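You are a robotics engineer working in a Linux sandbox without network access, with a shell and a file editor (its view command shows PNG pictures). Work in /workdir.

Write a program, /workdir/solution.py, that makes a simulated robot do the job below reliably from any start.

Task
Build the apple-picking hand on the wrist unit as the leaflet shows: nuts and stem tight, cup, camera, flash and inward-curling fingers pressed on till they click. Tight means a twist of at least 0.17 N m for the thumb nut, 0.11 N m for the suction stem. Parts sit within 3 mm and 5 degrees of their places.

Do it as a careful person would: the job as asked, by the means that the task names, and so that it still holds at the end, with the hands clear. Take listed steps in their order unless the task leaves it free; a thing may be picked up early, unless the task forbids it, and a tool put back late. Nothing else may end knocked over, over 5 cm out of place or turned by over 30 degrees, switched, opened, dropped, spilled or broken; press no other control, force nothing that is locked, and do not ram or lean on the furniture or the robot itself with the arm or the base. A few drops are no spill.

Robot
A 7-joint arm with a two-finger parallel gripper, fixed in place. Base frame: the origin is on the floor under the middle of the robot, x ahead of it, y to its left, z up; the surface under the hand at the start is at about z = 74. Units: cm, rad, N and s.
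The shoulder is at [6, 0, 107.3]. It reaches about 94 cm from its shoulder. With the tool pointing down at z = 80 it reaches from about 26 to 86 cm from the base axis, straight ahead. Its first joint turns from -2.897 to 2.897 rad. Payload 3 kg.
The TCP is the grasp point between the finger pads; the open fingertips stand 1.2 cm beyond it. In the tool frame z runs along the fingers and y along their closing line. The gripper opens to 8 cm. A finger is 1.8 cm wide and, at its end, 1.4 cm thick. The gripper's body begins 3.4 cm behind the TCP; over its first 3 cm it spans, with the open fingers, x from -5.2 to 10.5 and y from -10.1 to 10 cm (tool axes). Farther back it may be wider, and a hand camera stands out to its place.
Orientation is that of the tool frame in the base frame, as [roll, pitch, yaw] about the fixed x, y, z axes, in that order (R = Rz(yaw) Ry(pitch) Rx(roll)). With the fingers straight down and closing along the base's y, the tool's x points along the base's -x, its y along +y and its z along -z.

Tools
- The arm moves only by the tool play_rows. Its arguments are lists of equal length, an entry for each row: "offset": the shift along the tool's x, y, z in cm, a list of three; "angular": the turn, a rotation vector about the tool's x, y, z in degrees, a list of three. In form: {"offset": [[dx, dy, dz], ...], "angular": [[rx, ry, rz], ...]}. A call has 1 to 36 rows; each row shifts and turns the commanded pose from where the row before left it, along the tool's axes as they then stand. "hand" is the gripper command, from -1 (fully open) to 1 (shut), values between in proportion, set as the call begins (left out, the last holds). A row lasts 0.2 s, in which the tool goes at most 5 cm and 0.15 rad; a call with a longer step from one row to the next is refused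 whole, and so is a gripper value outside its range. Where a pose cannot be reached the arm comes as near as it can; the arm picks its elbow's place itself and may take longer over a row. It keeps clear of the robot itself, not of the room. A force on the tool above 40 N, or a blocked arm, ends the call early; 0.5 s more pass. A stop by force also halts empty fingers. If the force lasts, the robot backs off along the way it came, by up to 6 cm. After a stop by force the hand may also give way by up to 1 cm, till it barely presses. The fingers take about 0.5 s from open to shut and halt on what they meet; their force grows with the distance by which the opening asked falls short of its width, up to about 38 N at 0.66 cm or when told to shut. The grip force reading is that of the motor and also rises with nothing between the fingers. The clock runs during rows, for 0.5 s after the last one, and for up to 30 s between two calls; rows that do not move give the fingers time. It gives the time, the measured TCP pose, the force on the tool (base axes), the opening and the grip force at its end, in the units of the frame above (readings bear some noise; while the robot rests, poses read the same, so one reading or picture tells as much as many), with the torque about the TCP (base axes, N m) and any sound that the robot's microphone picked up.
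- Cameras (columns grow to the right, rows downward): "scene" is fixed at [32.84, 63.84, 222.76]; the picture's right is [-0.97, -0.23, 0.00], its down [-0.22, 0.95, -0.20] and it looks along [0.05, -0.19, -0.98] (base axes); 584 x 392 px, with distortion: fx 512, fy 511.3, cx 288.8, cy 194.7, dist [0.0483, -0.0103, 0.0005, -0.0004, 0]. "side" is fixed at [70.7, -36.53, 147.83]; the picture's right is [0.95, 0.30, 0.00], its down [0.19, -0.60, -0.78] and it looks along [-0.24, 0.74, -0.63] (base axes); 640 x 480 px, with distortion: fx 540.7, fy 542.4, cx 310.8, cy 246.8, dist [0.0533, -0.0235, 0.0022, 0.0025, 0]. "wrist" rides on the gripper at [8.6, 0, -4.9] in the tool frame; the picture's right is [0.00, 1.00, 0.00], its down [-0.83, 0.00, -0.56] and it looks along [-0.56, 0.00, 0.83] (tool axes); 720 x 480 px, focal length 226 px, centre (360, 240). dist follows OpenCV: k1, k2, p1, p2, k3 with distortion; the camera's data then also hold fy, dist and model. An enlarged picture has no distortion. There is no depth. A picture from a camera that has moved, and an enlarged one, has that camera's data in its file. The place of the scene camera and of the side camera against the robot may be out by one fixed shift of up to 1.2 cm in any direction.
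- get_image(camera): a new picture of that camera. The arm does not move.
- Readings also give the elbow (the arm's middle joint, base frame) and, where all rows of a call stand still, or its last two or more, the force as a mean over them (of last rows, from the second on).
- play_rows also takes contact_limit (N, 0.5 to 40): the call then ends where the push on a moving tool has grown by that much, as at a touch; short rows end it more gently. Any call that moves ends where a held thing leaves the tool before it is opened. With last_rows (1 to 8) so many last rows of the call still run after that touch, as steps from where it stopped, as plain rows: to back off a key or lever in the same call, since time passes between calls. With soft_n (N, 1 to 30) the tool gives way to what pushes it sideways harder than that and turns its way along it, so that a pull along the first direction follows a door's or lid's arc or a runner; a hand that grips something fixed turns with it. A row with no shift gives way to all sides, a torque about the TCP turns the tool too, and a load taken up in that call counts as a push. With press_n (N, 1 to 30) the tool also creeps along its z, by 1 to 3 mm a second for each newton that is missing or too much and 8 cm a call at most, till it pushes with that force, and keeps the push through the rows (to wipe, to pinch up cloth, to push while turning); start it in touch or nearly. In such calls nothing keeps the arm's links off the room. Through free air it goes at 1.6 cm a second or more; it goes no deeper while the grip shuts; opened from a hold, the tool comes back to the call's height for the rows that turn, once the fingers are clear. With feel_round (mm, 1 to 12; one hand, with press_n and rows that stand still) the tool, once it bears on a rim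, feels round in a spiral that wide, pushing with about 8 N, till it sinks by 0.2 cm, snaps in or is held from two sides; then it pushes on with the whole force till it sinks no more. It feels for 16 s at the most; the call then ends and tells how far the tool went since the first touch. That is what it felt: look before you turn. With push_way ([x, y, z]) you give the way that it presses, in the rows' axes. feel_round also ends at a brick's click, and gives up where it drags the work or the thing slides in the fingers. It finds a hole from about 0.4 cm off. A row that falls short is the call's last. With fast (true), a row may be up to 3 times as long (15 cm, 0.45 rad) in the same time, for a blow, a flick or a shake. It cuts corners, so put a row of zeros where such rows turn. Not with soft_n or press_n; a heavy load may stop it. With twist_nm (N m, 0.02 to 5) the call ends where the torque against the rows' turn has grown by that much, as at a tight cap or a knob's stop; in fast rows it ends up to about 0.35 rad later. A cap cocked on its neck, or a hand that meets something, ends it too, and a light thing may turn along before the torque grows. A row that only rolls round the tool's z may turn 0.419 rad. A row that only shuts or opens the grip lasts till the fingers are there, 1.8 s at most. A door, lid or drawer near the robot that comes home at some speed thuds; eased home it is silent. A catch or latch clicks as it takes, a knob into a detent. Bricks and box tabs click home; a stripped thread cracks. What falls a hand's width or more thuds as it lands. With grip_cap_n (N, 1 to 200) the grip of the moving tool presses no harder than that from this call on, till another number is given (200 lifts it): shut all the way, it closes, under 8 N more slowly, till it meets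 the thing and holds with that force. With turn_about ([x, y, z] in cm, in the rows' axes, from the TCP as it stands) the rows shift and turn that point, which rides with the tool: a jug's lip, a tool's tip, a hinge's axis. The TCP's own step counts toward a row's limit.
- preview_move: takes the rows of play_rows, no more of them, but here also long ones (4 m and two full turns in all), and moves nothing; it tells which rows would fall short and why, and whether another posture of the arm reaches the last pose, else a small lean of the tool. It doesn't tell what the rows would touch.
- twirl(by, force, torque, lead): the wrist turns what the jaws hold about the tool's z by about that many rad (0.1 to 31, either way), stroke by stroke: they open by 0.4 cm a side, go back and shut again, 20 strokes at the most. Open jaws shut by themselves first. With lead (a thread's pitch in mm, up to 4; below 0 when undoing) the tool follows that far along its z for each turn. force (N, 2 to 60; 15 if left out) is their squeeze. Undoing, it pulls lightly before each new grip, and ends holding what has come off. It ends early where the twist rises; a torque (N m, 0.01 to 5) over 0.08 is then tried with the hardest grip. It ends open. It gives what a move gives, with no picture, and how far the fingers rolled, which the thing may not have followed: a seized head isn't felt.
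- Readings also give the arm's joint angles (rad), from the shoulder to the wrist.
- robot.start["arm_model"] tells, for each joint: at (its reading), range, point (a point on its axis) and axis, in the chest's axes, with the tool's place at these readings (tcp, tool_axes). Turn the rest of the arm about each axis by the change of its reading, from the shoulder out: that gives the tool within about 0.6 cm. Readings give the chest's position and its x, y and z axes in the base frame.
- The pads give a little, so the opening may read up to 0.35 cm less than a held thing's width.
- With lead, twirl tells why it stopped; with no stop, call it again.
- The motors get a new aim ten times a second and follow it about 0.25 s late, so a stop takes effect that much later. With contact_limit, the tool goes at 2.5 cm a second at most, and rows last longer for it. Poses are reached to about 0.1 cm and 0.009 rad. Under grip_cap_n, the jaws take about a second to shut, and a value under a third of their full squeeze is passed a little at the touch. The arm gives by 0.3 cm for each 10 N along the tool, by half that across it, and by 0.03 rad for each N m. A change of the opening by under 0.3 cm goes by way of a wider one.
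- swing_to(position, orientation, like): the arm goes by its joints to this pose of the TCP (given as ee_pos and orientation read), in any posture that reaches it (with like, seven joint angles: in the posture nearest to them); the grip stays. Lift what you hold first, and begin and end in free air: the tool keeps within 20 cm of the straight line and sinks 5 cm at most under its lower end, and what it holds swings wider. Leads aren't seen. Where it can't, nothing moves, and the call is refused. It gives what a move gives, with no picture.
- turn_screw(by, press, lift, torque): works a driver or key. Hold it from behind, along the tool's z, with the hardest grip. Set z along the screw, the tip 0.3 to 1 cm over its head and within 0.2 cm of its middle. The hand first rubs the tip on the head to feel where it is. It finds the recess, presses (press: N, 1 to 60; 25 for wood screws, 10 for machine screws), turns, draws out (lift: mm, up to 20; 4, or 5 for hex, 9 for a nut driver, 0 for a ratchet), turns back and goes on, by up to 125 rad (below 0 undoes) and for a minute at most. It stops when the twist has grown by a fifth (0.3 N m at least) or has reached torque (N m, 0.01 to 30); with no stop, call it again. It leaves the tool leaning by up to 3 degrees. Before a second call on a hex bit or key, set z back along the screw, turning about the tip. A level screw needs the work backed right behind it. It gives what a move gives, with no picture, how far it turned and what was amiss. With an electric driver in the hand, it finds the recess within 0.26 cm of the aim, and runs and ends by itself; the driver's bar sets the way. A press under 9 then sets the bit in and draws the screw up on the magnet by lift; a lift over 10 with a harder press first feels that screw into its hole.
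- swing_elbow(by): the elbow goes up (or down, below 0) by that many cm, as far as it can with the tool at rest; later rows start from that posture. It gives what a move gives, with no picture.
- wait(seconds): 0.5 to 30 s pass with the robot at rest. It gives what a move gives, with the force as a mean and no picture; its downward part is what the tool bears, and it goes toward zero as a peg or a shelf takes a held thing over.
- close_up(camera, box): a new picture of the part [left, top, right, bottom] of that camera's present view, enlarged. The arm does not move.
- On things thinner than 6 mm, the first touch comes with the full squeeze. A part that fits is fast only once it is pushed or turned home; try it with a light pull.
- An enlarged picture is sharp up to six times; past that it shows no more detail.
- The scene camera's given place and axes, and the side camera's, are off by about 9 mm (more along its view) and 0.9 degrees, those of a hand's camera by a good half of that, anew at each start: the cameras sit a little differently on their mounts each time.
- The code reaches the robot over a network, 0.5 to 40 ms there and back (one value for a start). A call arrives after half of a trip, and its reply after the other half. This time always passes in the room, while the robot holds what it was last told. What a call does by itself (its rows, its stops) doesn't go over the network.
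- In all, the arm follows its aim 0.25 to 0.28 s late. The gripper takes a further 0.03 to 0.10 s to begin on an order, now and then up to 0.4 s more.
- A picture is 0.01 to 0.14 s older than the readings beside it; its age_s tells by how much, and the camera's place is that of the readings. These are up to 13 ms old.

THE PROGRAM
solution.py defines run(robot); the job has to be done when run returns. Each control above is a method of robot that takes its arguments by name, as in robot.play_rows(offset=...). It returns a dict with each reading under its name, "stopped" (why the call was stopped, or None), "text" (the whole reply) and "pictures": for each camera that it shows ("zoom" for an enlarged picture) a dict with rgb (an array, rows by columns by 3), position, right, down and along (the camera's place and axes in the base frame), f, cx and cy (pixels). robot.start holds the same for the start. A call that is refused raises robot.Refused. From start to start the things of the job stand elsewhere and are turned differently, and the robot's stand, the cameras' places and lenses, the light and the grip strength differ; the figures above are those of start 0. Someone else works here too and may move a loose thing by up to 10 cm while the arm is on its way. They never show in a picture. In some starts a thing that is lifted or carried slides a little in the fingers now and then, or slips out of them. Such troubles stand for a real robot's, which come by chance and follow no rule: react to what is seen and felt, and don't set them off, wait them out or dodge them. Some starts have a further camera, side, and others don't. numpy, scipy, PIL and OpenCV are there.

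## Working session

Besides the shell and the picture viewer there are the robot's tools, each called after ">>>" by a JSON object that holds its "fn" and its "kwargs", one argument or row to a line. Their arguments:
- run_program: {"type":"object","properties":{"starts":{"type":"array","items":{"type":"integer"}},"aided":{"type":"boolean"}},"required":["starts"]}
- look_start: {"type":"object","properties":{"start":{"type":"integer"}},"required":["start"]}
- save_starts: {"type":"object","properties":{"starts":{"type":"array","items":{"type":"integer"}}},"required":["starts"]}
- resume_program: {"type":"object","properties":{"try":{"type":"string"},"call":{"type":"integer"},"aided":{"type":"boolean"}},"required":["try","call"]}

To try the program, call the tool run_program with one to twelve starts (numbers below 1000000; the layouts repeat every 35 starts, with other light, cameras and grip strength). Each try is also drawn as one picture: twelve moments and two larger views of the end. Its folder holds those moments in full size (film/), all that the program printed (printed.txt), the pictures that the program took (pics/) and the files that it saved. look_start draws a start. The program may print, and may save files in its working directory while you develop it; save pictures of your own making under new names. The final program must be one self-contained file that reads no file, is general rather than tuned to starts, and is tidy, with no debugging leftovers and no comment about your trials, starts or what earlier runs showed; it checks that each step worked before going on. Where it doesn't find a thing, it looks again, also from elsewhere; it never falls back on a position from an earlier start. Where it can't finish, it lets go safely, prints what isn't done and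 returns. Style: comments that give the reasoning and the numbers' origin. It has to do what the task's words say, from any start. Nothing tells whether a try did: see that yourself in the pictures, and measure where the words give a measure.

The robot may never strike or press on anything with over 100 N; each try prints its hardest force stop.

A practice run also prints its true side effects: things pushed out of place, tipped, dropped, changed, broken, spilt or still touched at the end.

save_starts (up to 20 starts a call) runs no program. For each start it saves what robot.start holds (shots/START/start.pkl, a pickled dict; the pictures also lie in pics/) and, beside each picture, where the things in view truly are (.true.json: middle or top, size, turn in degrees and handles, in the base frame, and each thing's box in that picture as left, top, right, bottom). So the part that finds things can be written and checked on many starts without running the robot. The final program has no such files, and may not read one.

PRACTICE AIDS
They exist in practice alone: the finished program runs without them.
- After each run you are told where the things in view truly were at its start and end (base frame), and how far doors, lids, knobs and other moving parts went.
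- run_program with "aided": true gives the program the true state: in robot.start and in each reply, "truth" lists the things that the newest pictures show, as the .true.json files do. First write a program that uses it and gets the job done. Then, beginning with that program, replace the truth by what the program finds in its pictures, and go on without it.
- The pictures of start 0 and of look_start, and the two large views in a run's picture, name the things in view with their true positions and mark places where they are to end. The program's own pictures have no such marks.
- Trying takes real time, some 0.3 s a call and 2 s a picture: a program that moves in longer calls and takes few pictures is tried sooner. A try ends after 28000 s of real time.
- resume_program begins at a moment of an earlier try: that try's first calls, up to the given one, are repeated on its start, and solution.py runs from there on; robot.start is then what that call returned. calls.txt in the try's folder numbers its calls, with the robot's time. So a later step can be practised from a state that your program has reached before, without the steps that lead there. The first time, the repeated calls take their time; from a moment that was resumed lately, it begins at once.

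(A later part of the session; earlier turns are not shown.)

```bash
cd /workdir && cat dev/src/e_scene.py
```

```text
# ---------------------------------------------------------------- the scene

# A thing in plain view has a likeness of 0.6 to 0.85; a wrong model on it stays under 0.55.
SURE, LIKELY, GONE = 0.58, 0.47, 0.36


def best_matches(kind, turns, spots, views, slack, how_many, apart_by=6):
    """The best few matches that lie some slacks apart from each other, as things."""
    scores, poses = matches(kind, turns, spots, views, slack)
    chosen, top = [], scores.max(initial=0)
    while len(chosen) < how_many and len(spots) and scores.max() > max(0.2, top / 2):
        k = np.argmax(scores)
        chosen.append(Thing(kind, poses[k]))
        scores[norm(spots - spots[k]) < apart_by * slack] = 0
    return chosen


def find_unit(view, near, height):
    """The unit is a dark disc over a red plate; its edges tell it from the leaflet's pictures."""
    view.forget()
    spots = grid(np.r_[near[:2], height], 90, 1.0)
    for colour, ring, share in ((DARK, lathe((4, DISC_TOP), n=12), 0.25), (RED, lathe((8, PLATE[2])), 0.04)):
        v, u, shown = view.sample(spots[:, None] + ring)
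        spots = spots[((view.classes[v, u] == colour) & shown).mean(1) > share]
    found = best_matches(UNIT, yaws(36), spots, [view], 0.5, 2)
    found += [Thing(UNIT, thing.pose @ pose(yaw=np.pi)) for thing in found]     # it is nearly two-sided
    for thing in found:
        fit(thing, [view], reaches=(1, 0.5, 0.3))
    scores = [likeness(thing, [view])[0] for thing in found]
    return found[np.argmax(scores)] if found and max(scores) > 0.33 else None


class Scene:
    """What is known to stand on the table."""

    def __init__(self, wrist_unit):
        self.unit = wrist_unit
        self.things = [wrist_unit]
        self.outline = None

    @property
    def table(self):
        return self.unit.place[2]

    def at(self, x, y, z=0.0):
        """A point given in the unit's frame."""
        return apply(self.unit.pose, (x, y, z))

    def of_kind(self, kind):
        return [thing for thing in self.things if thing.kind is kind]

    def besides(self, *some):
        return [thing for thing in self.things if thing not in some]

    def missing(self):
        return [kind for kind in (PEG_BOARD,) + PARTS if len(self.of_kind(kind)) < kind.count]

    def grounded(self, spots):
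        """The spots at the height of what they lie on: the table, the unit's plate or the peg board."""
        spots = np.c_[spots[:, :2], np.full(len(spots), self.table)]
        for thing, size in [(self.unit, PLATE)] + [(board, BOARD) for board in self.of_kind(PEG_BOARD)]:
            spots[(np.abs(apply(inv(thing.pose), spots)[:, :2]) < size[:2]).all(1), 2] = self.table + size[2]
        return spots

    def inland(self, points):
        """How far inside the table's edge the points are."""
        return -(points[:, :2] @ self.outline[:, :2].T + self.outline[:, 2]).max(1)

    def _prepare(self, views):
        for view in views:
            view.forget()
            for thing in self.things:
                view.learn(thing.kind.shape, thing.pose)

    def calibrate(self, views):
        """Finds the unit's true place and the camera's true mount; tells whether most views then agree.

        Each view alone puts the unit somewhere else, by up to twice the mount's error.  The shift
        of the mount that explains this is the start for a fit of all edges in all views.
        """
        whole, lens, rows = self.unit, views[0].lens, []
        for view in views:
            view.forget()
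            turn = pose(R=whole.pose[:3, :3])
            for seeming in best_matches(UNIT, [turn], grid(whole.place, 4, 0.3), [view], 0.3, 1):
                fit(seeming, [view], reaches=(0.5, 0.3))
                ray = seeming.middle - view.eye
                rate = (np.outer(ray / ray[2], Z) - np.eye(3)) @ view.pose[:3, :3]
                trust = likeness(seeming, [view])[0] ** 2
                rows += [trust * np.c_[np.eye(2), rate[:2], (seeming.place - whole.place)[:2]]]
        rows = np.concatenate(rows + [0.02 * np.eye(5, 6)])
        x = np.linalg.lstsq(rows[:, :5], rows[:, 5], rcond=None)[0]
        whole.pose, lens.mount = shifted(whole.pose, np.r_[x[:2], 0]), lens.mount @ pose(x[2:])
        for view in views:
            view.refresh()
        fit(whole, views, (), RAISED, (0.8, 0.6, 0.5, 0.3, 0.2, 0.12, 0.08, 0.08), calibrate=True)
        return np.median([likeness(whole, [view])[0] for view in views]) > LIKELY

    def trace_table(self, views):
        """The table is the grey round the unit; a cell that any view shows as grass is not on it."""
        self._prepare(views)
        cells = self.unit.place + np.dstack([*np.mgrid[-75:76, -75:76], np.zeros((151, 151))])
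        grey, grass = np.zeros((2, 151, 151), int)
        for view in views:
            v, u, shown = view.sample(cells)
            grey += shown & (view.classes[v, u] == PALE)
            grass += shown & (view.classes[v, u] == GRASS)
        on = ((grey > 0) & (grass == 0)) | (norm(cells - self.unit.place) < 14)
        labels = cv2.connectedComponents(cv2.morphologyEx(on.astype(np.uint8), cv2.MORPH_OPEN, np.ones((5, 5))))[1]
        self.outline = ConvexHull(cells[labels == labels[75, 75]][:, :2]).equations

    def find_leaflet(self, views):
        """It faces the robot from behind the unit."""
        self._prepare(views)
        turns = [pose(R=self.unit.pose[:3, :3]) @ pose(yaw=a * DEG) for a in range(-24, 25, 3)]
        found = best_matches(LEAFLET, turns, grid(self.at(0, 26), 26, 1.0), views, 0.8, 3)
        for thing in found:
            fit(thing, views, self.things, reaches=(2, 1, 0.5, 0.3))
        if found:
            self.things.append(max(found, key=lambda thing: likeness(thing, views, self.things)[0]))
        return bool(found)

    def _promising(self, spots, views, colour):
        """The spots round which most views show that colour, and edges that no known thing explains."""
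        ring = np.r_[lathe((0.5, 1.0), n=4), lathe((1.1, 1.2), n=10)]
        raised = spots[:, 2:] > self.table + 0.5        # there a known thing is always the background
        votes, voters = np.zeros((2, len(spots)))
        for view in views:
            v, u, shown = view.sample(spots[:, None] + ring)
            known = cv2.dilate(np.isfinite(view.depth).astype(np.uint8), np.ones((3, 3)))[v // CELL, u // CELL]
            telling = shown & (raised | (known == 0))
            edges = ((view.ridges(0.25).max(0)[v, u] > 150) & telling).sum(1) >= 3
            coloured = ((view.classes[v, u] == colour) & shown).sum(1) >= (2 if colour == PALE else 5)
            votes += edges & coloured
            voters += telling.mean(1) > 0.5
        return spots[votes > 0.55 * np.maximum(voters, 1)]

    def _intrudes(self, thing):
        skin = thing.skin
        return any(norm(other.middle - thing.middle) < other.kind.shape.radius + thing.kind.shape.radius
                   and other.distance(skin).min() < -0.25 for other in self.things)

    def _candidates(self, kind, spots, views):
        """Poses of that kind on these spots, standing or fallen, each with its likeness."""
        found, wanted = [], kind.count - len(self.of_kind(kind))
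        for down in (-Z,) + kind.lies:
            if down[2] > -1 and sum(score > SURE + 0.05 and thing.upright for score, thing in found) >= wanted:
                break
            rest, standing = kind.rest(down), down[2] == -1
            rest = shifted(rest, -apply(rest, Z) * (1, 1, 0))   # the spot lies under the point 1 cm up its axis
            arm = norm(apply(rest, kind.shape.corners)[:, :2]).max()
            slack = 0.25 if arm < 4.5 else 0.5  # large things are sought in coarser steps
            if kind.fold == 0 and abs(down[2]) == 1:
                turns, ways = [rest], SLIDE
            else:
                span = TURN / kind.fold if standing else TURN
                turns, ways = [T @ rest for T in yaws(int(span * max(arm, 3) / (3 * slack)), span)], LEVEL
            some = spots[thinned(spots, 1.4 * slack)]
            for thing in best_matches(kind, turns, some, views, slack, wanted + 2):
                thing.loose = kind in PARTS
                seeing = [view for view in views if view.frames(thing.middle)]
                fit(thing, seeing, self.things, ways, (2.5 * slack, 1.5 * slack, 0.25))
                guesses = [(thing, 0 if standing else 0.03)]
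                if not standing and len(seeing) > 1:    # it may lean on something; one view can't tell
                    guesses.append((Thing(kind, thing.pose, thing.loose), 0.08))
                    fit(guesses[1][0], seeing, self.things, FREE, (0.9, 0.6, 0.3, 0.2))
                for guess, doubt in guesses:            # an odd pose must fit clearly better to be believed
                    score, sights = likeness(guess, seeing, self.things)
                    found.append((score * sights / (sights + 0.1) - doubt, guess))
        return found

    def discover(self, views, middle, radius, least=SURE):
        """Seeks the missing things in that disc; returns those that it has added to the scene."""
        spots = self.grounded(grid(middle, radius, 0.35))
        spots = spots[self.inland(spots) > 1.5]
        self._prepare(views)
        added = []
        # The board may carry others, and grey things show best once the coloured ones are explained.
        for kinds in ((PEG_BOARD,), PARTS[:-2], (COVER,), (FINGER,)):
            kinds = [kind for kind in kinds if kind in self.missing()]
            spots = self.grounded(spots)
            promising = {colour: self._promising(spots, views, colour) for colour in {k.colour for k in kinds}}
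            found = [c for kind in kinds for c in self._candidates(kind, promising[kind.colour], views)]
            for score, thing in sorted(found, key=lambda c: -c[0]):
                if score > least and thing.kind in self.missing() and not self._intrudes(thing):
                    self.things.append(thing)
                    added.append(thing)
                    for view in views:
                        view.learn(thing.kind.shape, thing.pose)
        return added

    def rummage(self, kind, views, middle, radius):
        """Seeks a thing that has come to rest on others, at any height and in any attitude; tells if it is found."""
        shape = kind.shape
        slack = 0.35 if shape.radius < 4 else 0.7
        self._prepare(views)
        spots = np.concatenate([grid(np.r_[middle[:2], self.table + z], radius, 1.6 * slack)
                                for z in np.arange(0.8, 15, 1.6 * slack)])
        spots = self._promising(spots - Z, views, kind.colour) + Z
        room = np.min([thing.distance(spots) for thing in self.things], axis=0, initial=np.inf)
        spots = spots[(room > 0.2) & (room < shape.radius)]
        turns = [shifted(T, -apply(T, shape.middle)) for T in attitudes(2.5 * slack / shape.radius, kind.fold)]
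        found = best_matches(kind, turns, spots, views, slack, 10, apart_by=2)
        for thing in found:
            thing.loose = True
            fit(thing, views, self.things, FREE, (1.2, 0.9, 0.6, 0.4, 0.25, 0.15))
        scores = [0 if self._intrudes(thing) else score * sights / (sights + 0.2)
                  for thing in found for score, sights in [likeness(thing, views, self.things)]]
        if max(scores, default=0) < LIKELY:
            return False
        self.things.append(found[np.argmax(scores)])
        return True
```

```bash
cd /workdir && cat dev/src/f_plan.py
```

```text
# ---------------------------------------------------------------- planning

# The arm errs by 0.1 cm and the seeing by less; the body and the leaflet are modelled more roughly.
HAND_MARGINS, LEAFLET_MARGIN = np.repeat((0.18, 0.5), 4), 0.8   # for the jaws' and the body's solids
PAD = (0.9, -0.65, 1.2)                                         # half width; from, to along the tool's z
LOWEST = np.concatenate(jaw_corners(2.0) + hand_corners())      # one of these comes nearest to the table
STEEPEST = 62 * DEG                                             # the tool's lean; more lays the wrist on the table
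TALLEST = 11.0                                                  # a standing finger


@dataclass(eq=False)
class Seat:
    """A part's place on the unit.

    guide:  the height at which it meets what leads it there.
    early:  how far over its place it is let go, or stops on its thread.
    click:  whether it is pressed on.
    torque: for a screwed part, the least twist that counts as tight; grip is the TCP's height on it.
    """
    kind: Kind
    pose: np.ndarray
    guide: float
    early: float = 0.0
    click: bool = False
    torque: float = 0.0
    grip: float = 0.0


def seats():
    """The leaflet's steps 2 to 9, in the unit's frame."""
    def out(radius, bearing, z):
        return pose(radius * heading(bearing) + z * Z, yaw=bearing)

    # The gear slides its last 4 mm by itself, since the jaws can't follow between the channels.
    # The screwed parts are gripped so high that the turning jaws pass over their neighbours.
    return ([Seat(GEAR, out(0, 0, DISC_TOP), 10.8, early=0.4)]
            + [Seat(KNUCKLE, out(3.8, a, DISC_TOP), 7.35) for a in CHANNELS]
            + [Seat(COVER, out(0, STUDS[0], 7.45), 10.8)]
            + [Seat(NUT, out(STUD_CIRCLE, a, 8.03), 9.45, early=0.6, torque=0.17, grip=2.85) for a in STUDS]
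            + [Seat(STEM, out(0, 0, 9.65), 10.8, early=0.4, torque=0.11, grip=2.3),
               Seat(CUP, out(0, 0, 11.84), 12.8, click=True),
               Seat(CAMERA, out(-PEG_OUT, 0, BRACKET_TOP), 5.8, click=True),
               Seat(FLASH, out(PEG_OUT, 0, BRACKET_TOP), 5.8, click=True)]
            + [Seat(FINGER, out(4.6, a, 8.2), 9.6, click=True) for a in CHANNELS])


@dataclass(eq=False)
class Grasp:
    pose: np.ndarray        # of the tool, in the part's frame
    width: float
    cost: float = 0.0
    rough: bool = False     # whether the part may turn as the jaws close


def tools_round(kind, middle, line, way, pitches, backs):
    """Tool poses at a point of a part, pitched from a way about the closing line and drawn back.

    Each comes with the part's surface between the pads, in the tool's frame.
    """
    surface = np.r_[kind.shape.edge, kind.shape.face]
    for pitch, back in itertools.product(np.radians(pitches), backs):
        z = rot(pitch * line) @ way
        T = pose(middle - back * z, np.c_[np.cross(line, z), line, z])
        p = apply(inv(T), surface)
        yield T, back, p[(np.abs(p[:, 0]) < PAD[0]) & (p[:, 2] > PAD[1]) & (p[:, 2] < PAD[2])]


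@functools.cache
def grasps(kind):
    """All grasps at a kind's holds: from every side round the closing line, at several depths."""
    found = []
    for middle, line, width, cost in kind.holds:
        for y in (line, -line)[:2 if kind.fold else 1]:
            for T, back, p in tools_round(kind, middle, y, unit(y[2] * y - Z), range(0, 360, 15), np.arange(6) * 0.3):
                touched = [p[side * p[:, 1] > width / 2 - 0.07] for side in (1, -1)]
                if min(map(len, touched)) < 3 or np.abs(p[:, 1]).max() > width / 2 + 0.2:
                    continue
                # A firm grasp touches along some length, and not just with the pads' very ends.
                span = min(norm(np.ptp(t[:, ::2], axis=0)) for t in touched)
                depth = min(PAD[2] - t[:, 2].min() for t in touched)
                if span > 0.55 and depth > 0.4:
                    weak = 1.5 * max(0, 1.2 - span) + 2 * max(0, 1.1 - depth)
                    found.append(Grasp(T, width, cost + 0.3 * back + weak))
    return found


def rough_grasps(thing):
    """Grasps with level jaws from all round, that take a part however it lies.

    They are the worse the less the pads meet it face to face, and the less they reach over it.
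    """
    kind, found = thing.kind, []
    axes, down = yaws(24)[:, :3, 0] @ thing.pose[:3, :3], -thing.pose[2, :3]
    middles = [hold[0] for hold in kind.holds] if kind.shape.radius > 4 else [kind.shape.face.mean(0)]
    for middle, y in itertools.product(np.unique(middles, axis=0), axes):
        for T, _, p in tools_round(kind, middle, y, down, (0, 20, -20, 40, -40, 55, -55), (0.3, 0.8, 1.3, 1.8)):
            if len(p) > 20:
                low, high = p[:, 1].min(), p[:, 1].max()
                a, b = p[p[:, 1] < low + 0.15], p[p[:, 1] > high - 0.15]
                askew = norm((a.mean(0) - b.mean(0))[::2]) / (high - low)
                depth = PAD[2] - max(a[:, 2].min(), b[:, 2].min())
                if askew < 0.8 and depth > 0.4 and 0.8 < high - low < 7:
                    cost = 6 * askew + 3 * max(0, 1.1 - depth)
                    found.append(Grasp(T @ pose((low + high) / 2 * Y), high - low, cost, rough=True))
    return found


def tips(kind, rest, line):
    """The poses, tipped about a line, in which a part may be let go and will drop into that rest.

    Its weight must still be rising 10 degrees farther on.  Each pose is given in the
    frame of the resting part, with a cost that grows with the angle and the fall.
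    """
    found = [(pose(), 0.0)]
    for step in (10 * DEG, -10 * DEG):
        poses = [kind.set_down(rest[:3, :3] @ rot(k * step * line)) for k in range(9)]
        heights = [apply(T, kind.shape.face.mean(0))[2] for T in poses]
        for k in itertools.takewhile(lambda k: heights[k - 1] < heights[k] < heights[k + 1], range(1, 8)):
            found.append((inv(poses[0]) @ poses[k], 0.7 * k + 2 * (heights[k] - heights[0])))
    return found


@functools.cache
def hand_skin(opening):
    return Shape([(corners, ANY) for corners in jaw_corners(opening) + hand_corners()], step=0.5).skin


@functools.lru_cache(2000)
def swept_hand(narrowest, widest, sweep):
    """The space that the hand takes with its jaws between two openings, moving by sweep in its own axes."""
    solids = [np.r_[a, b] for a, b in zip(jaw_corners(narrowest), jaw_corners(widest))] + hand_corners()
    return Solids([np.r_[corners, corners + sweep] for corners in solids])


def legs(way):
    """Start and run of each leg of a way out, which leads through its offsets and then straight up."""
    corners = [np.zeros(3), *way, way[-1] + 15 * Z]
    return [(a, b - a) for a, b in zip(corners, corners[1:])]


def link_balls(T, posture):
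    """Balls (middles, radii) that cover the wrist and the forearm."""
    ends = [apply(T, -15 * Z), posture.hub, apply(T, -26 * Z), (posture.hub + posture.wrist) / 2]
    forearm = [posture.wrist + (posture.elbow - posture.wrist) * t for t in (0, 0.15, 0.3, 0.45, 0.6)]
    return np.array(ends + forearm), np.array([5.5, 6, 6, 6.5] + [7.5] * 5)


def lean_of(tools):
    """How far tool poses are from pointing straight down."""
    return np.arccos(np.clip(-tools[..., 2, 2], -1, 1))


def lean_cost(lean):
    return 3 * lean + 0.7 * (lean > 0.1)


class Obstacles:
    """The skins of some things near a place, and the table."""

    def __init__(self, things, near, table=-np.inf):
        points = np.concatenate([np.c_[thing.skin, np.full(len(thing.skin), LEAFLET_MARGIN * (thing.kind is LEAFLET))]
                                 for thing in things] + [np.zeros((0, 4))])
        close = norm((points[:, :3] - near)[:, :2]) < 24
        self.points, self.margins = points[close, :3], points[close, 3]
        self.coarse = points[thinned(points[:, :3], 2.0), :3]
        self.table = table

    def _gap(self, solids, T, margins=0.0, enough=-np.inf):
        """The least distance of the points from those solids.  A sample is tried first for one under enough."""
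        lowest = apply(T, solids.corners)[:, 2].min()
        for stride in (23, 1):
            i = stride * np.flatnonzero(self.points[::stride, 2] > lowest - 1)
            p = apply(inv(T), self.points[i])
            near = ((p > solids.corners.min(0) - 1.5) & (p < solids.corners.max(0) + 1.5)).all(1)
            gap = (solids.distances(p[near]) - margins - self.margins[i[near], None]).min(initial=1.0)
            if gap < enough:
                break
        return gap

    def hand_gap(self, T, narrowest, widest, way):
        """The room that is left round the hand on that way out, beyond its margins."""
        hand = swept_hand(narrowest, widest, (0, 0, 0))
        gap = min(apply(T, hull.points)[:, 2].min() - self.table - margin
                  for hull, margin in zip(hand.hulls, HAND_MARGINS))
        for start, run in legs(way):
            if gap > 0:
                hand = swept_hand(narrowest, widest, tuple(np.round(run @ T[:3, :3], 1)))
                gap = min(gap, self._gap(hand, shifted(T, start), HAND_MARGINS, enough=0))
        return gap

    def lets_out(self, thing, way):
        """Whether a part gets out that way, coming no nearer to anything than it is."""
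        shape, T = thing.kind.shape, thing.pose
        least = min(0.15, self._gap(shape, T) - 0.08)
        if least < -0.35 and thing.upright:     # a peg sticks in it, and that leads straight up
            return len(way) == 1
        return all(self._gap(Solids([np.r_[hull.points, hull.points + run @ T[:3, :3]] for hull in shape.hulls]),
                             shifted(T, start)) > least for start, run in legs(way))

    def links_clear(self, T, posture):
        middles, radii = link_balls(T, posture)
        high = self.coarse[self.coarse[:, 2] > (middles[:, 2] - radii).min() - 1]
        return (middles[:, 2] - radii > self.table + 0.5).all() and (norm(high[:, None] - middles) > radii + 1).all()

    def hides(self, point, eye):
        to_eye, p = eye - point, self.points - point
        share = np.clip(p @ to_eye / (to_eye @ to_eye), 0, 1)
        return (norm(p - share[:, None] * to_eye) < 0.4).any()


@dataclass
class End:
    """The hand at one end of a transfer, the part in it and at rest, and the open and laden hand's ways out."""
    pose: np.ndarray
    part: np.ndarray
    opening: float
    way_open: list
    way_laden: list
    cost: float
    rest: np.ndarray = None


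@dataclass
class Transfer:
    thing: Thing
    grasp: Grasp
    pick: End
    put: End
    seat: Seat = None       # None where the part is only set down elsewhere


@dataclass
class Drag:
    """The shut jaws, in that pose, bear on a part's top and draw it along the run."""
    thing: Thing
    pose: np.ndarray
    run: np.ndarray


@dataclass
class Site:
    """Where a part is picked or put: its poses that serve alike, what is round it, its own ways out.

    The hand may lean up to lean there.  On the table the part may be let go a little tipped.
    """
    kind: Kind
    poses: np.ndarray
    around: Obstacles
    ways: list
    lean: float
    picking: bool
    tipping: bool = False
    known_tips: dict = field(default_factory=dict)

    def stances(self, grasp):
        """For each pose and tip that the lean allows: the cost, the part at rest and the part in the hand."""
        line = tuple(grasp.pose[:3, 1])
        if line not in self.known_tips:
            self.known_tips[line] = tips(self.kind, self.poses[0], np.array(line)) if self.tipping else [(pose(), 0)]
        found = []
        for tip, cost in self.known_tips[line]:
            parts = self.poses @ tip
            leans = lean_of(parts @ grasp.pose)
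            found += [(cost + lean_cost(leans[k]), self.poses[k], parts[k]) for k in np.flatnonzero(leans < self.lean)]
        return found


class Planner:
    """Chooses grasps and ways that keep the hand, the wrist and the part off everything else."""

    def __init__(self, scene, arm):
        self.scene, self.arm = scene, arm
        self.shunned = []   # tool poses that have gone wrong

    def _end(self, site, part, T, grasp):
        """The hand at T on the part in that pose, if there is room for it."""
        around, back = site.around, -T[:3, 2]
        ways = [[4 * Z]] if back[2] > 0.99 else [[4 * back], [4 * Z], [4 * unit(back * (1, 1, 0))]]
        laden = next((way for way in site.ways if around.hand_gap(T, grasp.width, grasp.width, way) > 0), None)
        if laden is None or not around.links_clear(T, self.arm.posture(T[:3, 3], T[:3, 2])):
            return None
        thing = Thing(site.kind, part)
        itself = Obstacles([thing], thing.place)
        cost = (len(laden) > 1) + (site.picking and around.hides(thing.middle, apply(T, (8.6, 0, -9))))
        best = None
        for spare, way in itertools.product((1.6, 0.8), ways):
            opening = min(grasp.width + spare, 8.0)
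            gap = around.hand_gap(T, opening, opening, way)
            end = End(T, part, opening, way, laden, cost + 3 * max(0, 0.4 - gap) + 0.5 * (site.picking and spare < 1))
            if gap > 0 and (not best or end.cost < best.cost - 0.1) and itself.hand_gap(T, opening, opening, way) > 0:
                best = end
        return best

    def _best_end(self, site, grasp, bound):
        """The cheapest end for a grasp at a site, if one is cheaper than the bound."""
        options = []
        for cost, rest, part in site.stances(grasp):
            T = part @ grasp.pose
            if cost < bound and (LOWEST @ T[2, :3]).min() + T[2, 3] > self.scene.table:
                shunned = sum(d < 1.5 and a < 0.5 for d, a in (apart(T, bad) for bad in self.shunned))
                options.append((cost + self.arm.strain(T) + 3 * shunned, rest, part))
        best = None
        for cost, rest, part in sorted(options, key=lambda option: option[0]):
            if cost > bound - 0.3 * bool(best):
                break
            end = self._end(site, part, part @ grasp.pose, grasp)
            if end and cost + end.cost < bound:
                best, end.cost, end.rest = end, cost + end.cost, rest
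                bound = end.cost
        return best

    def transfer(self, thing, goals, seat=None, lean=STEEPEST, ignoring=(), held=None, rough=False):
        """The cheapest way to bring a thing to one of those poses, or None.  Held is a grasp in use."""
        scene, kind, up = self.scene, thing.kind, [4 * Z]
        goal, at_pick = Thing(kind, goals[0]), scene.besides(thing, *ignoring)
        at_put = at_pick if seat else scene.besides(thing)
        # On the unit the part is meant to touch what is built; only loose things hinder it there.
        if not Obstacles([t for t in at_put if t.loose or not seat], goal.place).lets_out(goal, up):
            return None
        put_site = Site(kind, goals, Obstacles(at_put, goal.place, scene.table), [up], lean, False, not (seat or rough))
        pick_site = Site(kind, thing.pose @ kind.twins()[:1 if rough else None],
                         Obstacles(at_pick, thing.place, scene.table), [up], STEEPEST, True)
        if not held and not pick_site.around.lets_out(thing, up):   # first out sideways from under a bracket
            outward = bearing_of(thing.place - scene.unit.place)
            slides = [[0.3 * Z, 0.3 * Z + 4 * heading(outward + a * DEG)] for a in (0, 30, -30, 60, -60, 90, -90)]
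            pick_site.ways = [way for way in slides if pick_site.around.lets_out(thing, way)][:3]

        ranked = []
        for grasp in [held] if held else rough_grasps(thing) if rough else grasps(kind):
            least_pick = 0 if held else min((cost for cost, *_ in pick_site.stances(grasp)), default=np.inf)
            least_put = min((cost for cost, *_ in put_site.stances(grasp)), default=np.inf)
            ranked.append((grasp.cost + least_pick + least_put, least_put, grasp))
        best, bound, patience = None, 35.0, 8
        for least, least_put, grasp in sorted(ranked, key=lambda entry: entry[0]):
            patience -= bool(best)
            if least > bound - 0.3 or patience < 0:
                break
            pick = None if held else self._best_end(pick_site, grasp, bound - grasp.cost - least_put)
            spent = grasp.cost + (pick.cost if pick else 0)
            put = (held or pick) and self._best_end(put_site, grasp, bound - spent)
            if put:
                best, bound = Transfer(thing, grasp, pick, put, seat), spent + put.cost
        return best

    def free_spots(self, thing):
        """A few spots of bare table in easy reach, far from other things and near to this one."""
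        scene = self.scene
        spots = grid(scene.unit.place, 55, 2.0)
        out = norm((spots - self.arm.shoulder)[:, :2])
        spots = spots[(scene.inland(spots) > 8) & (out > 40) & (out < 70)]
        points = np.concatenate([other.skin[::8, :2] for other in scene.besides(thing)])
        room = np.array([norm(points - spot[:2]).min() for spot in spots])
        worth = np.where(room > 4, np.minimum(room, 20) - 0.1 * norm(spots - thing.place), -np.inf)
        chosen = []
        while len(chosen) < 3 and worth.max(initial=-np.inf) > -np.inf:
            chosen.append(spots[np.argmax(worth)])
            worth[norm(spots - chosen[-1]) < 10] = -np.inf
        return chosen

    def parking(self, thing, rests, **terms):
        """A transfer that sets a thing down on a free spot, in the first of those attitudes that can be had.

        A lying part isn't pointed at the robot, since the last joint would be at its end to stand it up.
        """
        for rest, spot in itertools.product(rests, self.free_spots(thing)):
            goals = pose(spot) @ yaws(24) @ thing.kind.set_down(rest[:3, :3])
            plan = self.transfer(thing, goals[goals[:, :3, 2] @ heading(bearing_of(spot - self.arm.shoulder)) > -0.4],
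                                 **terms)
            if plan:
                return plan
        return None

    def drag(self, thing):
        """A way to draw a part away from the unit, for one that the jaws can't get round; or None."""
        scene, skin = self.scene, thing.skin
        around = Obstacles(scene.besides(thing), thing.place, scene.table)
        top = skin[np.argmax(skin[:, 2] - 0.7 * norm((skin - skin.mean(0))[:, :2]))]
        runs = [6 * heading(bearing_of(top - scene.unit.place) + a * DEG) for a in (0, 25, -25, 50, -50, 75, -75)]
        runs = [run for run in runs if around.lets_out(thing, [0.3 * Z, 0.3 * Z + run])]
        for pitch, run, bearing in itertools.product((0, 20, -20, 40, -40), runs[:3], range(0, 360, 15)):
            T = pointing_down(top, bearing * DEG, pitch * DEG) @ pose((PAD[0] * np.sign(pitch), 0, -PAD[2]))
            if (self.arm.strain(T) < 3 and around.links_clear(T, self.arm.posture(T[:3, 3], T[:3, 2]))
                    and all(around.hand_gap(shifted(T, z * Z), 0, 0, [run]) > 0 for z in (0, 1))):
                return Drag(thing, T, run)
        return None

    def _hinders(self, other, plan):
        """Whether the hand or the part would meet that other thing in a transfer."""
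        for end in (plan.pick, plan.put):
            alone, T = Obstacles([other], end.pose[:3, 3]), end.pose
            if not (alone.links_clear(T, self.arm.posture(T[:3, 3], T[:3, 2]))
                    and alone.hand_gap(T, end.opening, end.opening, end.way_open) > 0
                    and alone.hand_gap(T, plan.grasp.width, plan.grasp.width, end.way_laden) > 0
                    and alone.lets_out(Thing(plan.thing.kind, end.part), end.way_laden)):
                return True
        return False

    def _first_of(self, attempts, waiting):
        """The first attempt's transfer that can be had; or one that takes away a loose part which bars it."""
        loose = [thing for thing in self.scene.besides(*waiting) if thing.loose and thing.parked < 2]
        for attempt in attempts:
            plan = attempt(ignoring=())
            bold = attempt(ignoring=loose) if plan is None and loose and len(waiting) < 3 else None
            if bold:                            # it may do to take away the tall ones
                bold = attempt(ignoring=[thing for thing in loose if thing.kind is FINGER]) or bold
                for thing in loose:
                    if plan is None and self._hinders(thing, bold):
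                        plan = self._clearing(thing, waiting)
            if plan:
                return plan
        return None

    def _clearing(self, thing, waiting):
        return self._first_of([functools.partial(self.parking, thing, [pose()] + thing.sides()),
                               functools.partial(self.parking, thing, [thing.pose], rough=True)], waiting + [thing])

    def next_move(self, thing, seat, target):
        """The next move toward seating that thing: the seating itself, or a move that prepares it."""
        if seat.torque:                         # the hand must be free to turn all round the thread
            tools = [pointing_down(apply(target, seat.grip * Z), a) for a in np.arange(24) * TURN / 24]
            for other in self.scene.besides(thing):
                alone = Obstacles([other], target[:3, 3])
                if other.loose and min(alone.hand_gap(T, 2.0, 4.0, [Z]) for T in tools) < 0:
                    return self._clearing(other, [thing])
        seating = functools.partial(self.transfer, thing, shifted(target, seat.early * Z) @ thing.kind.twins(), seat)
        parking = functools.partial(self.parking, thing)
        # A part that can't go on as it is gripped is stood up on a free spot first.  One that can't
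        # be stood up from where it is, is laid on its side there, or at least brought there somehow.
        attempts = [functools.partial(seating, 32 * DEG),
                    functools.partial(parking, [] if thing.parked and thing.upright else [pose()]),
                    seating,
                    functools.partial(parking, thing.sides()),
                    functools.partial(parking, [] if thing.parked else [thing.pose], rough=True)]
        return self._first_of(attempts, [thing]) or (None if thing.parked else self.drag(thing))

    def safe_heights(self, path, opening, held=None, in_hand=None):
        """For each pose of a path, a height of the TCP at which all passes 1.5 cm over everything."""
        scene, cell, half = self.scene, 0.5, 200
        origin = scene.unit.place[:2] - half * cell

        def cells(points):
            return tuple(np.clip((points[:, :2] - origin) / cell, 0, 2 * half - 1).astype(int).T)

        # The floor of this map lies over any part, since one may have been moved unseen.
        tops = np.full((2 * half, 2 * half), scene.table + TALLEST, np.float32)
        for thing in scene.besides(held):
            np.maximum.at(tops, cells(thing.skin), thing.skin[:, 2])
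        tops = cv2.dilate(tops, cv2.getStructuringElement(cv2.MORPH_ELLIPSE, (11, 11))) + 1.5
        carried = np.r_[hand_skin(round(opening * 2) / 2), apply(in_hand, held.kind.shape.skin) if held else [Z]]
        underside = np.r_[lathe((0.9, -0.45), (0.5, -0.9), n=12), [-Z]]
        heights = []
        for T in path:
            middles, radii = link_balls(T, self.arm.posture(T[:3, 3], T[:3, 2]))
            points = np.r_[apply(T, carried), (middles[:, None] + radii[:, None, None] * underside).reshape(-1, 3)]
            heights.append(T[2, 3] + (tops[cells(points)] - points[:, 2]).max())
        return np.array(heights)
```

```bash
cd /workdir && sed -n 1,270p dev/src/g_job.py
```

```text
# ---------------------------------------------------------------- the job

TABLE_GUESS = 74.0      # from the robot's description; the survey measures the true height
TOUCH = 5               # N; the least push that stands clear of the force sensor's noise while moving
EMPTY = 0.4             # jaws that are shut further hold nothing; the thinnest hold is 1 cm
SPARE_TWIST = 0.04      # N m beyond the least; three times the error of four readings' mean
PITCH = 0.1             # of the threads: a nut sinks 0.6 cm in about 35 rad


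class Job:
    """Surveys the table and builds the parts in, one after the other."""

    def __init__(self, robot):
        self.arm = Arm(robot)
        self.scene = self.planner = None
        self.held = self.in_hand = None         # the thing in the jaws, and its pose in the tool frame
        self.first_sight = None                 # the jaws' width then, its likeness, and the seeing's error
        self.placed = None                      # the transfer whose part is on the unit but not yet secured
        self.doubts = []                        # what could not be made sure of
        self.built = []                         # (seat, thing) for each step that is done

    # -- getting about

    def must(self, ran, doing):
        if not ran:
            raise Trouble(f'stopped while {doing}: {self.arm.stopped}')

    def travel(self, goal, opening=None):
        """Takes the hand up, over everything, and to the goal or as near above it as is safe."""
        arm = self.arm
        path = arm.swing(goal)
        heights = self.planner.safe_heights(path, max(arm.width, opening or 0), self.held, self.in_hand)
        heights[[0, -1]] = np.maximum(heights[[0, -1]], (arm.aim[2, 3], goal[2, 3]))
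        heights = np.minimum(np.maximum.accumulate(heights), np.maximum.accumulate(heights[::-1])[::-1])
        path = [shifted(T, (height - T[2, 3]) * Z) for T, height in zip(path, heights)]
        if heights[0] > arm.aim[2, 3] + 0.3:
            self.must(arm.move(shifted(arm.aim, (heights[0] - arm.aim[2, 3]) * Z), step=2.5), 'rising')
        rows = arm.paced(path[1:])
        self.must(arm.play(rows + rows[-1:], opening), 'travelling')

    def feel_along(self, poses, doing):
        """Goes through those poses slowly, and stops at any touch."""
        for T in poses:
            self.must(self.arm.move(T, contact_limit=TOUCH), doing)

    def look_from(self, point, bearing, out=11, up=36, pitch=20 * DEG):
        """Takes the camera that far out from a point toward a bearing, and that far above it."""
        T = pointing_down((0, 0, 0), bearing, pitch)
        eye = point + out * heading(bearing) + up * Z
        self.travel(self.arm.eased(shifted(T, eye - (T @ CAMERA_ON_TOOL)[:3, 3])), 8.0)

    # -- finding things

    def find_the_unit(self):
        """It shows in the first picture as a rule; else the hand looks all round."""
        arm = self.arm
        view = arm.view(arm.robot.start['pictures']['wrist'], np.r_[arm.at[:2, 3], TABLE_GUESS])
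        for bearing in np.radians((0, 50, 100, -50, -100, 0)):
            found = find_unit(view, arm.shoulder, TABLE_GUESS)
            if found:
                self.scene = Scene(found)
                self.planner = Planner(self.scene, arm)
                return
            below = np.r_[arm.shoulder[:2], TABLE_GUESS] + 58 * heading(bearing)
            arm.play(arm.paced(arm.swing(pointing_down(below + 40 * Z, bearing + np.pi, 15 * DEG))))
            view = arm.look(below + lathe((60, 0)))
        raise Trouble('the wrist unit is nowhere to be seen')

    def tour(self):
        """Pictures of the whole table from its front and its back, and of the unit from each station.

        The low stations hold the tool at another angle, which tells the table's height
        from the camera's place on the hand.
        """
        scene, arm = self.scene, self.arm
        tiles, close, wide = [], [], []
        for side in (-1, 1):
            bearing = bearing_of(scene.unit.pose[:3, 1] * side)
            for x, low in ((28, False), (-6, False), (-40, False), (0, True))[::-side]:
                x += 12 * (side > 0 and not low)
                self.look_from(scene.at(x, 0), bearing, **dict(out=14, up=22, pitch=-20 * DEG) if low else {})
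                reach = 20 if low else 29
                tiles.append(arm.look(apply(scene.unit.pose, box(x - reach, x + reach, -22, 22, 0, 0))))
                close.append(arm.look(scene.unit.corners, 0.5))
                if abs(x) < 10 and not low:
                    wide.append(arm.look(apply(scene.unit.pose, box(-40, 40, -22, 30, 0, 15))))
        return tiles, close, wide

    def survey(self):
        scene = self.scene
        tiles, close, wide = self.tour()
        if not scene.calibrate(close):
            raise Trouble('the wrist unit could not be measured')
        scene.trace_table(tiles + wide)
        scene.find_leaflet(tiles + wide)
        for least in (SURE, LIKELY):
            scene.discover(tiles, scene.unit.place, 62, least)

    def seek(self, kind, near=None):
        """Looks for one more thing of that kind: round a place from three sides, then everywhere."""
        scene, arm = self.scene, self.arm

        def found(views, middle, radius, levels):
            return any(thing.kind is kind for least in levels for thing in scene.discover(views, middle, radius, least))

        views = []
        if near is not None:
            near = np.r_[near[:2], scene.table]
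            for turn in (np.pi / 2, np.pi, -np.pi / 2):
                self.look_from(near, bearing_of(near - arm.shoulder) + turn, out=10, up=28)
                views.append(arm.look(near + lathe((17, 0), (12, TALLEST))))
            if found(views, near, 17, (SURE, LIKELY)):
                return True
        tiles, close, _ = self.tour()
        self.forget_moved(tiles)
        return (found(tiles, scene.unit.place, 62, (SURE, LIKELY))
                or scene.rummage(kind, close[1:-1], scene.unit.place, 16)
                or bool(views) and scene.rummage(kind, views, near, 17)
                or found(tiles, scene.unit.place, 62, (GONE + 0.05,)))

    def refit(self, thing, views):
        """Corrects a loose thing's pose by new pictures.  Tells whether it may still be where it was."""
        ways = LEVEL if thing.kind.fold or not thing.upright else SLIDE
        score, sights, T = best_fit(thing.kind, [thing.pose], views, self.scene.besides(thing), ways)
        if sights > 0.3 and score > GONE:
            thing.pose = T
        return sights <= 0.3 or score > GONE

    def forget_moved(self, views, near=None):
        """Drops the loose things that the pictures don't bear out from the scene, and returns them."""
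        moved = []
        for thing in self.scene.things:
            if thing.loose and (near is None or norm((thing.place - near)[:2]) < 20):
                score, sights = likeness(thing, views, self.scene.besides(thing))
                if sights > 0.5 and score < LIKELY and not self.refit(thing, views):
                    moved.append(thing)
        self.scene.things = self.scene.besides(*moved)
        return moved

    def lost(self, things, where=None):
        """Finds things again that are not where they were; what was planned with them is void."""
        self.scene.things = self.scene.besides(*things)
        for thing in things:
            if thing.kind in self.scene.missing():
                self.seek(thing.kind, thing.place if where is None else where)
        raise Trouble(' and '.join(f'a {thing.kind.name}' for thing in things) + ' had to be found again')

    # -- taking

    def approach(self, plan):
        """Brings the open hand before the part, looking twice on the way.  Returns the grasp's pose."""
        arm, thing, end = self.arm, plan.thing, plan.pick
        planned = thing.pose
        self.travel(shifted(end.pose, end.way_open[-1]), end.opening)
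        moved = self.forget_moved([arm.look(thing.place + lathe((16, 0), (10, TALLEST)))], thing.place)
        if moved:
            self.lost(moved)
        self.feel_along([shifted(end.pose, end.way_open[-1])], 'coming down')
        if not self.refit(thing, [arm.look(thing.corners, 1.0)]):
            self.lost([thing])
        T = thing.pose @ inv(planned) @ end.pose
        shift, turn = apart(T, end.pose)
        if shift > 0.4 or turn > 5 * DEG:
            raise Trouble(f'the {thing.kind.name} has shifted')
        return T

    def grip(self, plan, T):
        """Goes in to T along the planned way and shuts the jaws on the part."""
        arm, end = self.arm, plan.pick
        if arm.home_in(T, contact_limit=TOUCH):
            arm.rest(4, opening=0.0, grip_cap_n=200)
            # The pads give by up to 0.35 cm; a part that is gripped askew reads wider.
            if (EMPTY if plan.grasp.rough else plan.grasp.width - 0.5) < arm.width < end.opening - 0.3:
                return
        self.planner.shunned.append(T)
        arm.rest(4, opening=end.opening)
        arm.move(shifted(arm.aim, end.way_open[-1]), contact_limit=2 * TOUCH)
        self.lost([plan.thing])

    def size_up(self, plan):
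        """Sees how the part sits in the jaws, which have centred it and, unless it jams, turned it into line."""
        arm, thing = self.arm, plan.thing
        views, others = [arm.look(thing.corners, 1.5)], self.scene.besides(thing)
        in_line = arm.at @ inv(plan.grasp.pose)
        starts = [shifted(in_line, (thing.pose - in_line)[2, 3] * Z), thing.pose]
        if plan.grasp.rough:
            middle = arm.at[:3, 3]
            starts = [pose(middle, yaw=turn) @ pose(-middle) @ starts[0] for turn in (0, 0.35, -0.35, 0.7, -0.7)]
        elif arm.width > plan.grasp.width + 0.05:
            starts.reverse()
        ways = FREE if not thing.upright else LEVEL if thing.kind.fold else SLIDE
        score, sights, T = best_fit(thing.kind, starts, views, others, ways, SURE + 0.1)
        seen = sights > 0.3 and score > GONE
        thing.pose = T if seen else starts[0]
        self.held, self.in_hand = thing, inv(arm.at) @ thing.pose
        score, _, T = best_fit(thing.kind, [thing.pose], views, others, self.slides())
        error = inv(arm.at) @ T @ inv(self.in_hand)
        self.first_sight = (arm.width, min(score, 0.8), error) if seen else (arm.width, 0.7, pose())

    def take(self, plan):
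        """Picks the part up.  One that catches on something is put back."""
        arm = self.arm
        plan.thing.pose = plan.pick.part        # of the poses that look alike, the one that the plan counts with
        self.grip(plan, self.approach(plan))
        self.size_up(plan)
        start = arm.aim
        try:
            self.feel_along([shifted(start, offset) for offset in plan.pick.way_laden], 'lifting')
        except Trouble:
            if arm.width > EMPTY:
                self.planner.shunned.append(start)
                arm.move(start, contact_limit=TOUCH)
                self.let_go(plan.pick)
            raise

    # -- carrying

    def slides(self):
        """The ways in which the held part can move between the pads."""
        x, y, z = self.arm.at[:3, :3].T
        lever = self.held.middle - self.arm.at[:3, 3]
        ways = [np.r_[x, 0, 0, 0], np.r_[z, 0, 0, 0], np.r_[np.cross(y, lever), y]]
        return np.array(ways + [np.r_[0, 0, 0, self.held.pose[:3, 2]]] * (self.held.kind is COVER))

    def check_hold(self, plan):
        """Sees whether the part has slid in the fingers, and if so how it sits now.

        One picture misjudges distance and tilt a little.  So the pose is kept while the part
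        shows in the same spot, and else corrected by the error that the first picture showed.
        """
        arm, thing = self.arm, self.held
        thing.pose = arm.at @ self.in_hand
        width, first_score, error = self.first_sight
        if abs(arm.width - width) > 0.12:       # it was jammed askew, and has come into line
            return self.size_up(plan)
        views, others = [arm.look(thing.corners, 1.5)], self.scene.besides(thing)
        score, _, T = best_fit(thing.kind, [thing.pose], views, others, np.c_[arm.at[:3, :2].T, np.zeros((2, 3))])
        if score > first_score - 0.12 and apart(T, thing.pose)[0] < 0.1:
            return
        starts = [arm.at @ pose((x, 0, z), rot(pitch * Y)) @ error @ self.in_hand
                  for pitch, x, z in itertools.product((0, 0.2, -0.2, 0.5, -0.5), (0, 0.7, -0.7), (0, 0.7, -0.7))]
        score, _, T = best_fit(thing.kind, starts, views, others, self.slides(), first_score - 0.08)
        if score < GONE:
            raise Trouble(f'the {thing.kind.name} is not seen in the fingers')
        self.in_hand = inv(error) @ inv(arm.at) @ T
        thing.pose = arm.at @ self.in_hand

    def adapted(self, plan):
        """That plan, or a new one if the part sits otherwise in the fingers than it counts with."""
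        thing, seat, goal = plan.thing, plan.seat, plan.put.part
        shift, turn = apart(goal @ inv(self.in_hand), plan.put.pose)
        if shift < 0.3 and turn < 4 * DEG:
            return plan
        held = Grasp(inv(self.in_hand), plan.grasp.width, rough=plan.grasp.rough)
        plan = (seat and self.planner.transfer(thing, goal @ thing.kind.twins(), seat, held=held)
                or self.planner.parking(thing, [pose(), *thing.sides(), thing.pose], held=held))
        if not plan:
            raise Trouble(f'the {thing.kind.name} sits badly in the fingers')
        return plan

    def carry(self, plan):
        """Brings the part over where it is to go.  Returns the plan, made anew if the part has slid."""
        arm, done = self.arm, None
        for _ in range(5):
            plan = self.adapted(plan)
            if plan is done:
                return plan
            goal, seat, done = plan.put.part, plan.seat, plan
            above = shifted(goal, (self.scene.table + seat.guide - goal[2, 3] + 1.5 if seat else 2.0) * Z)
            self.travel(above @ inv(self.in_hand))
```

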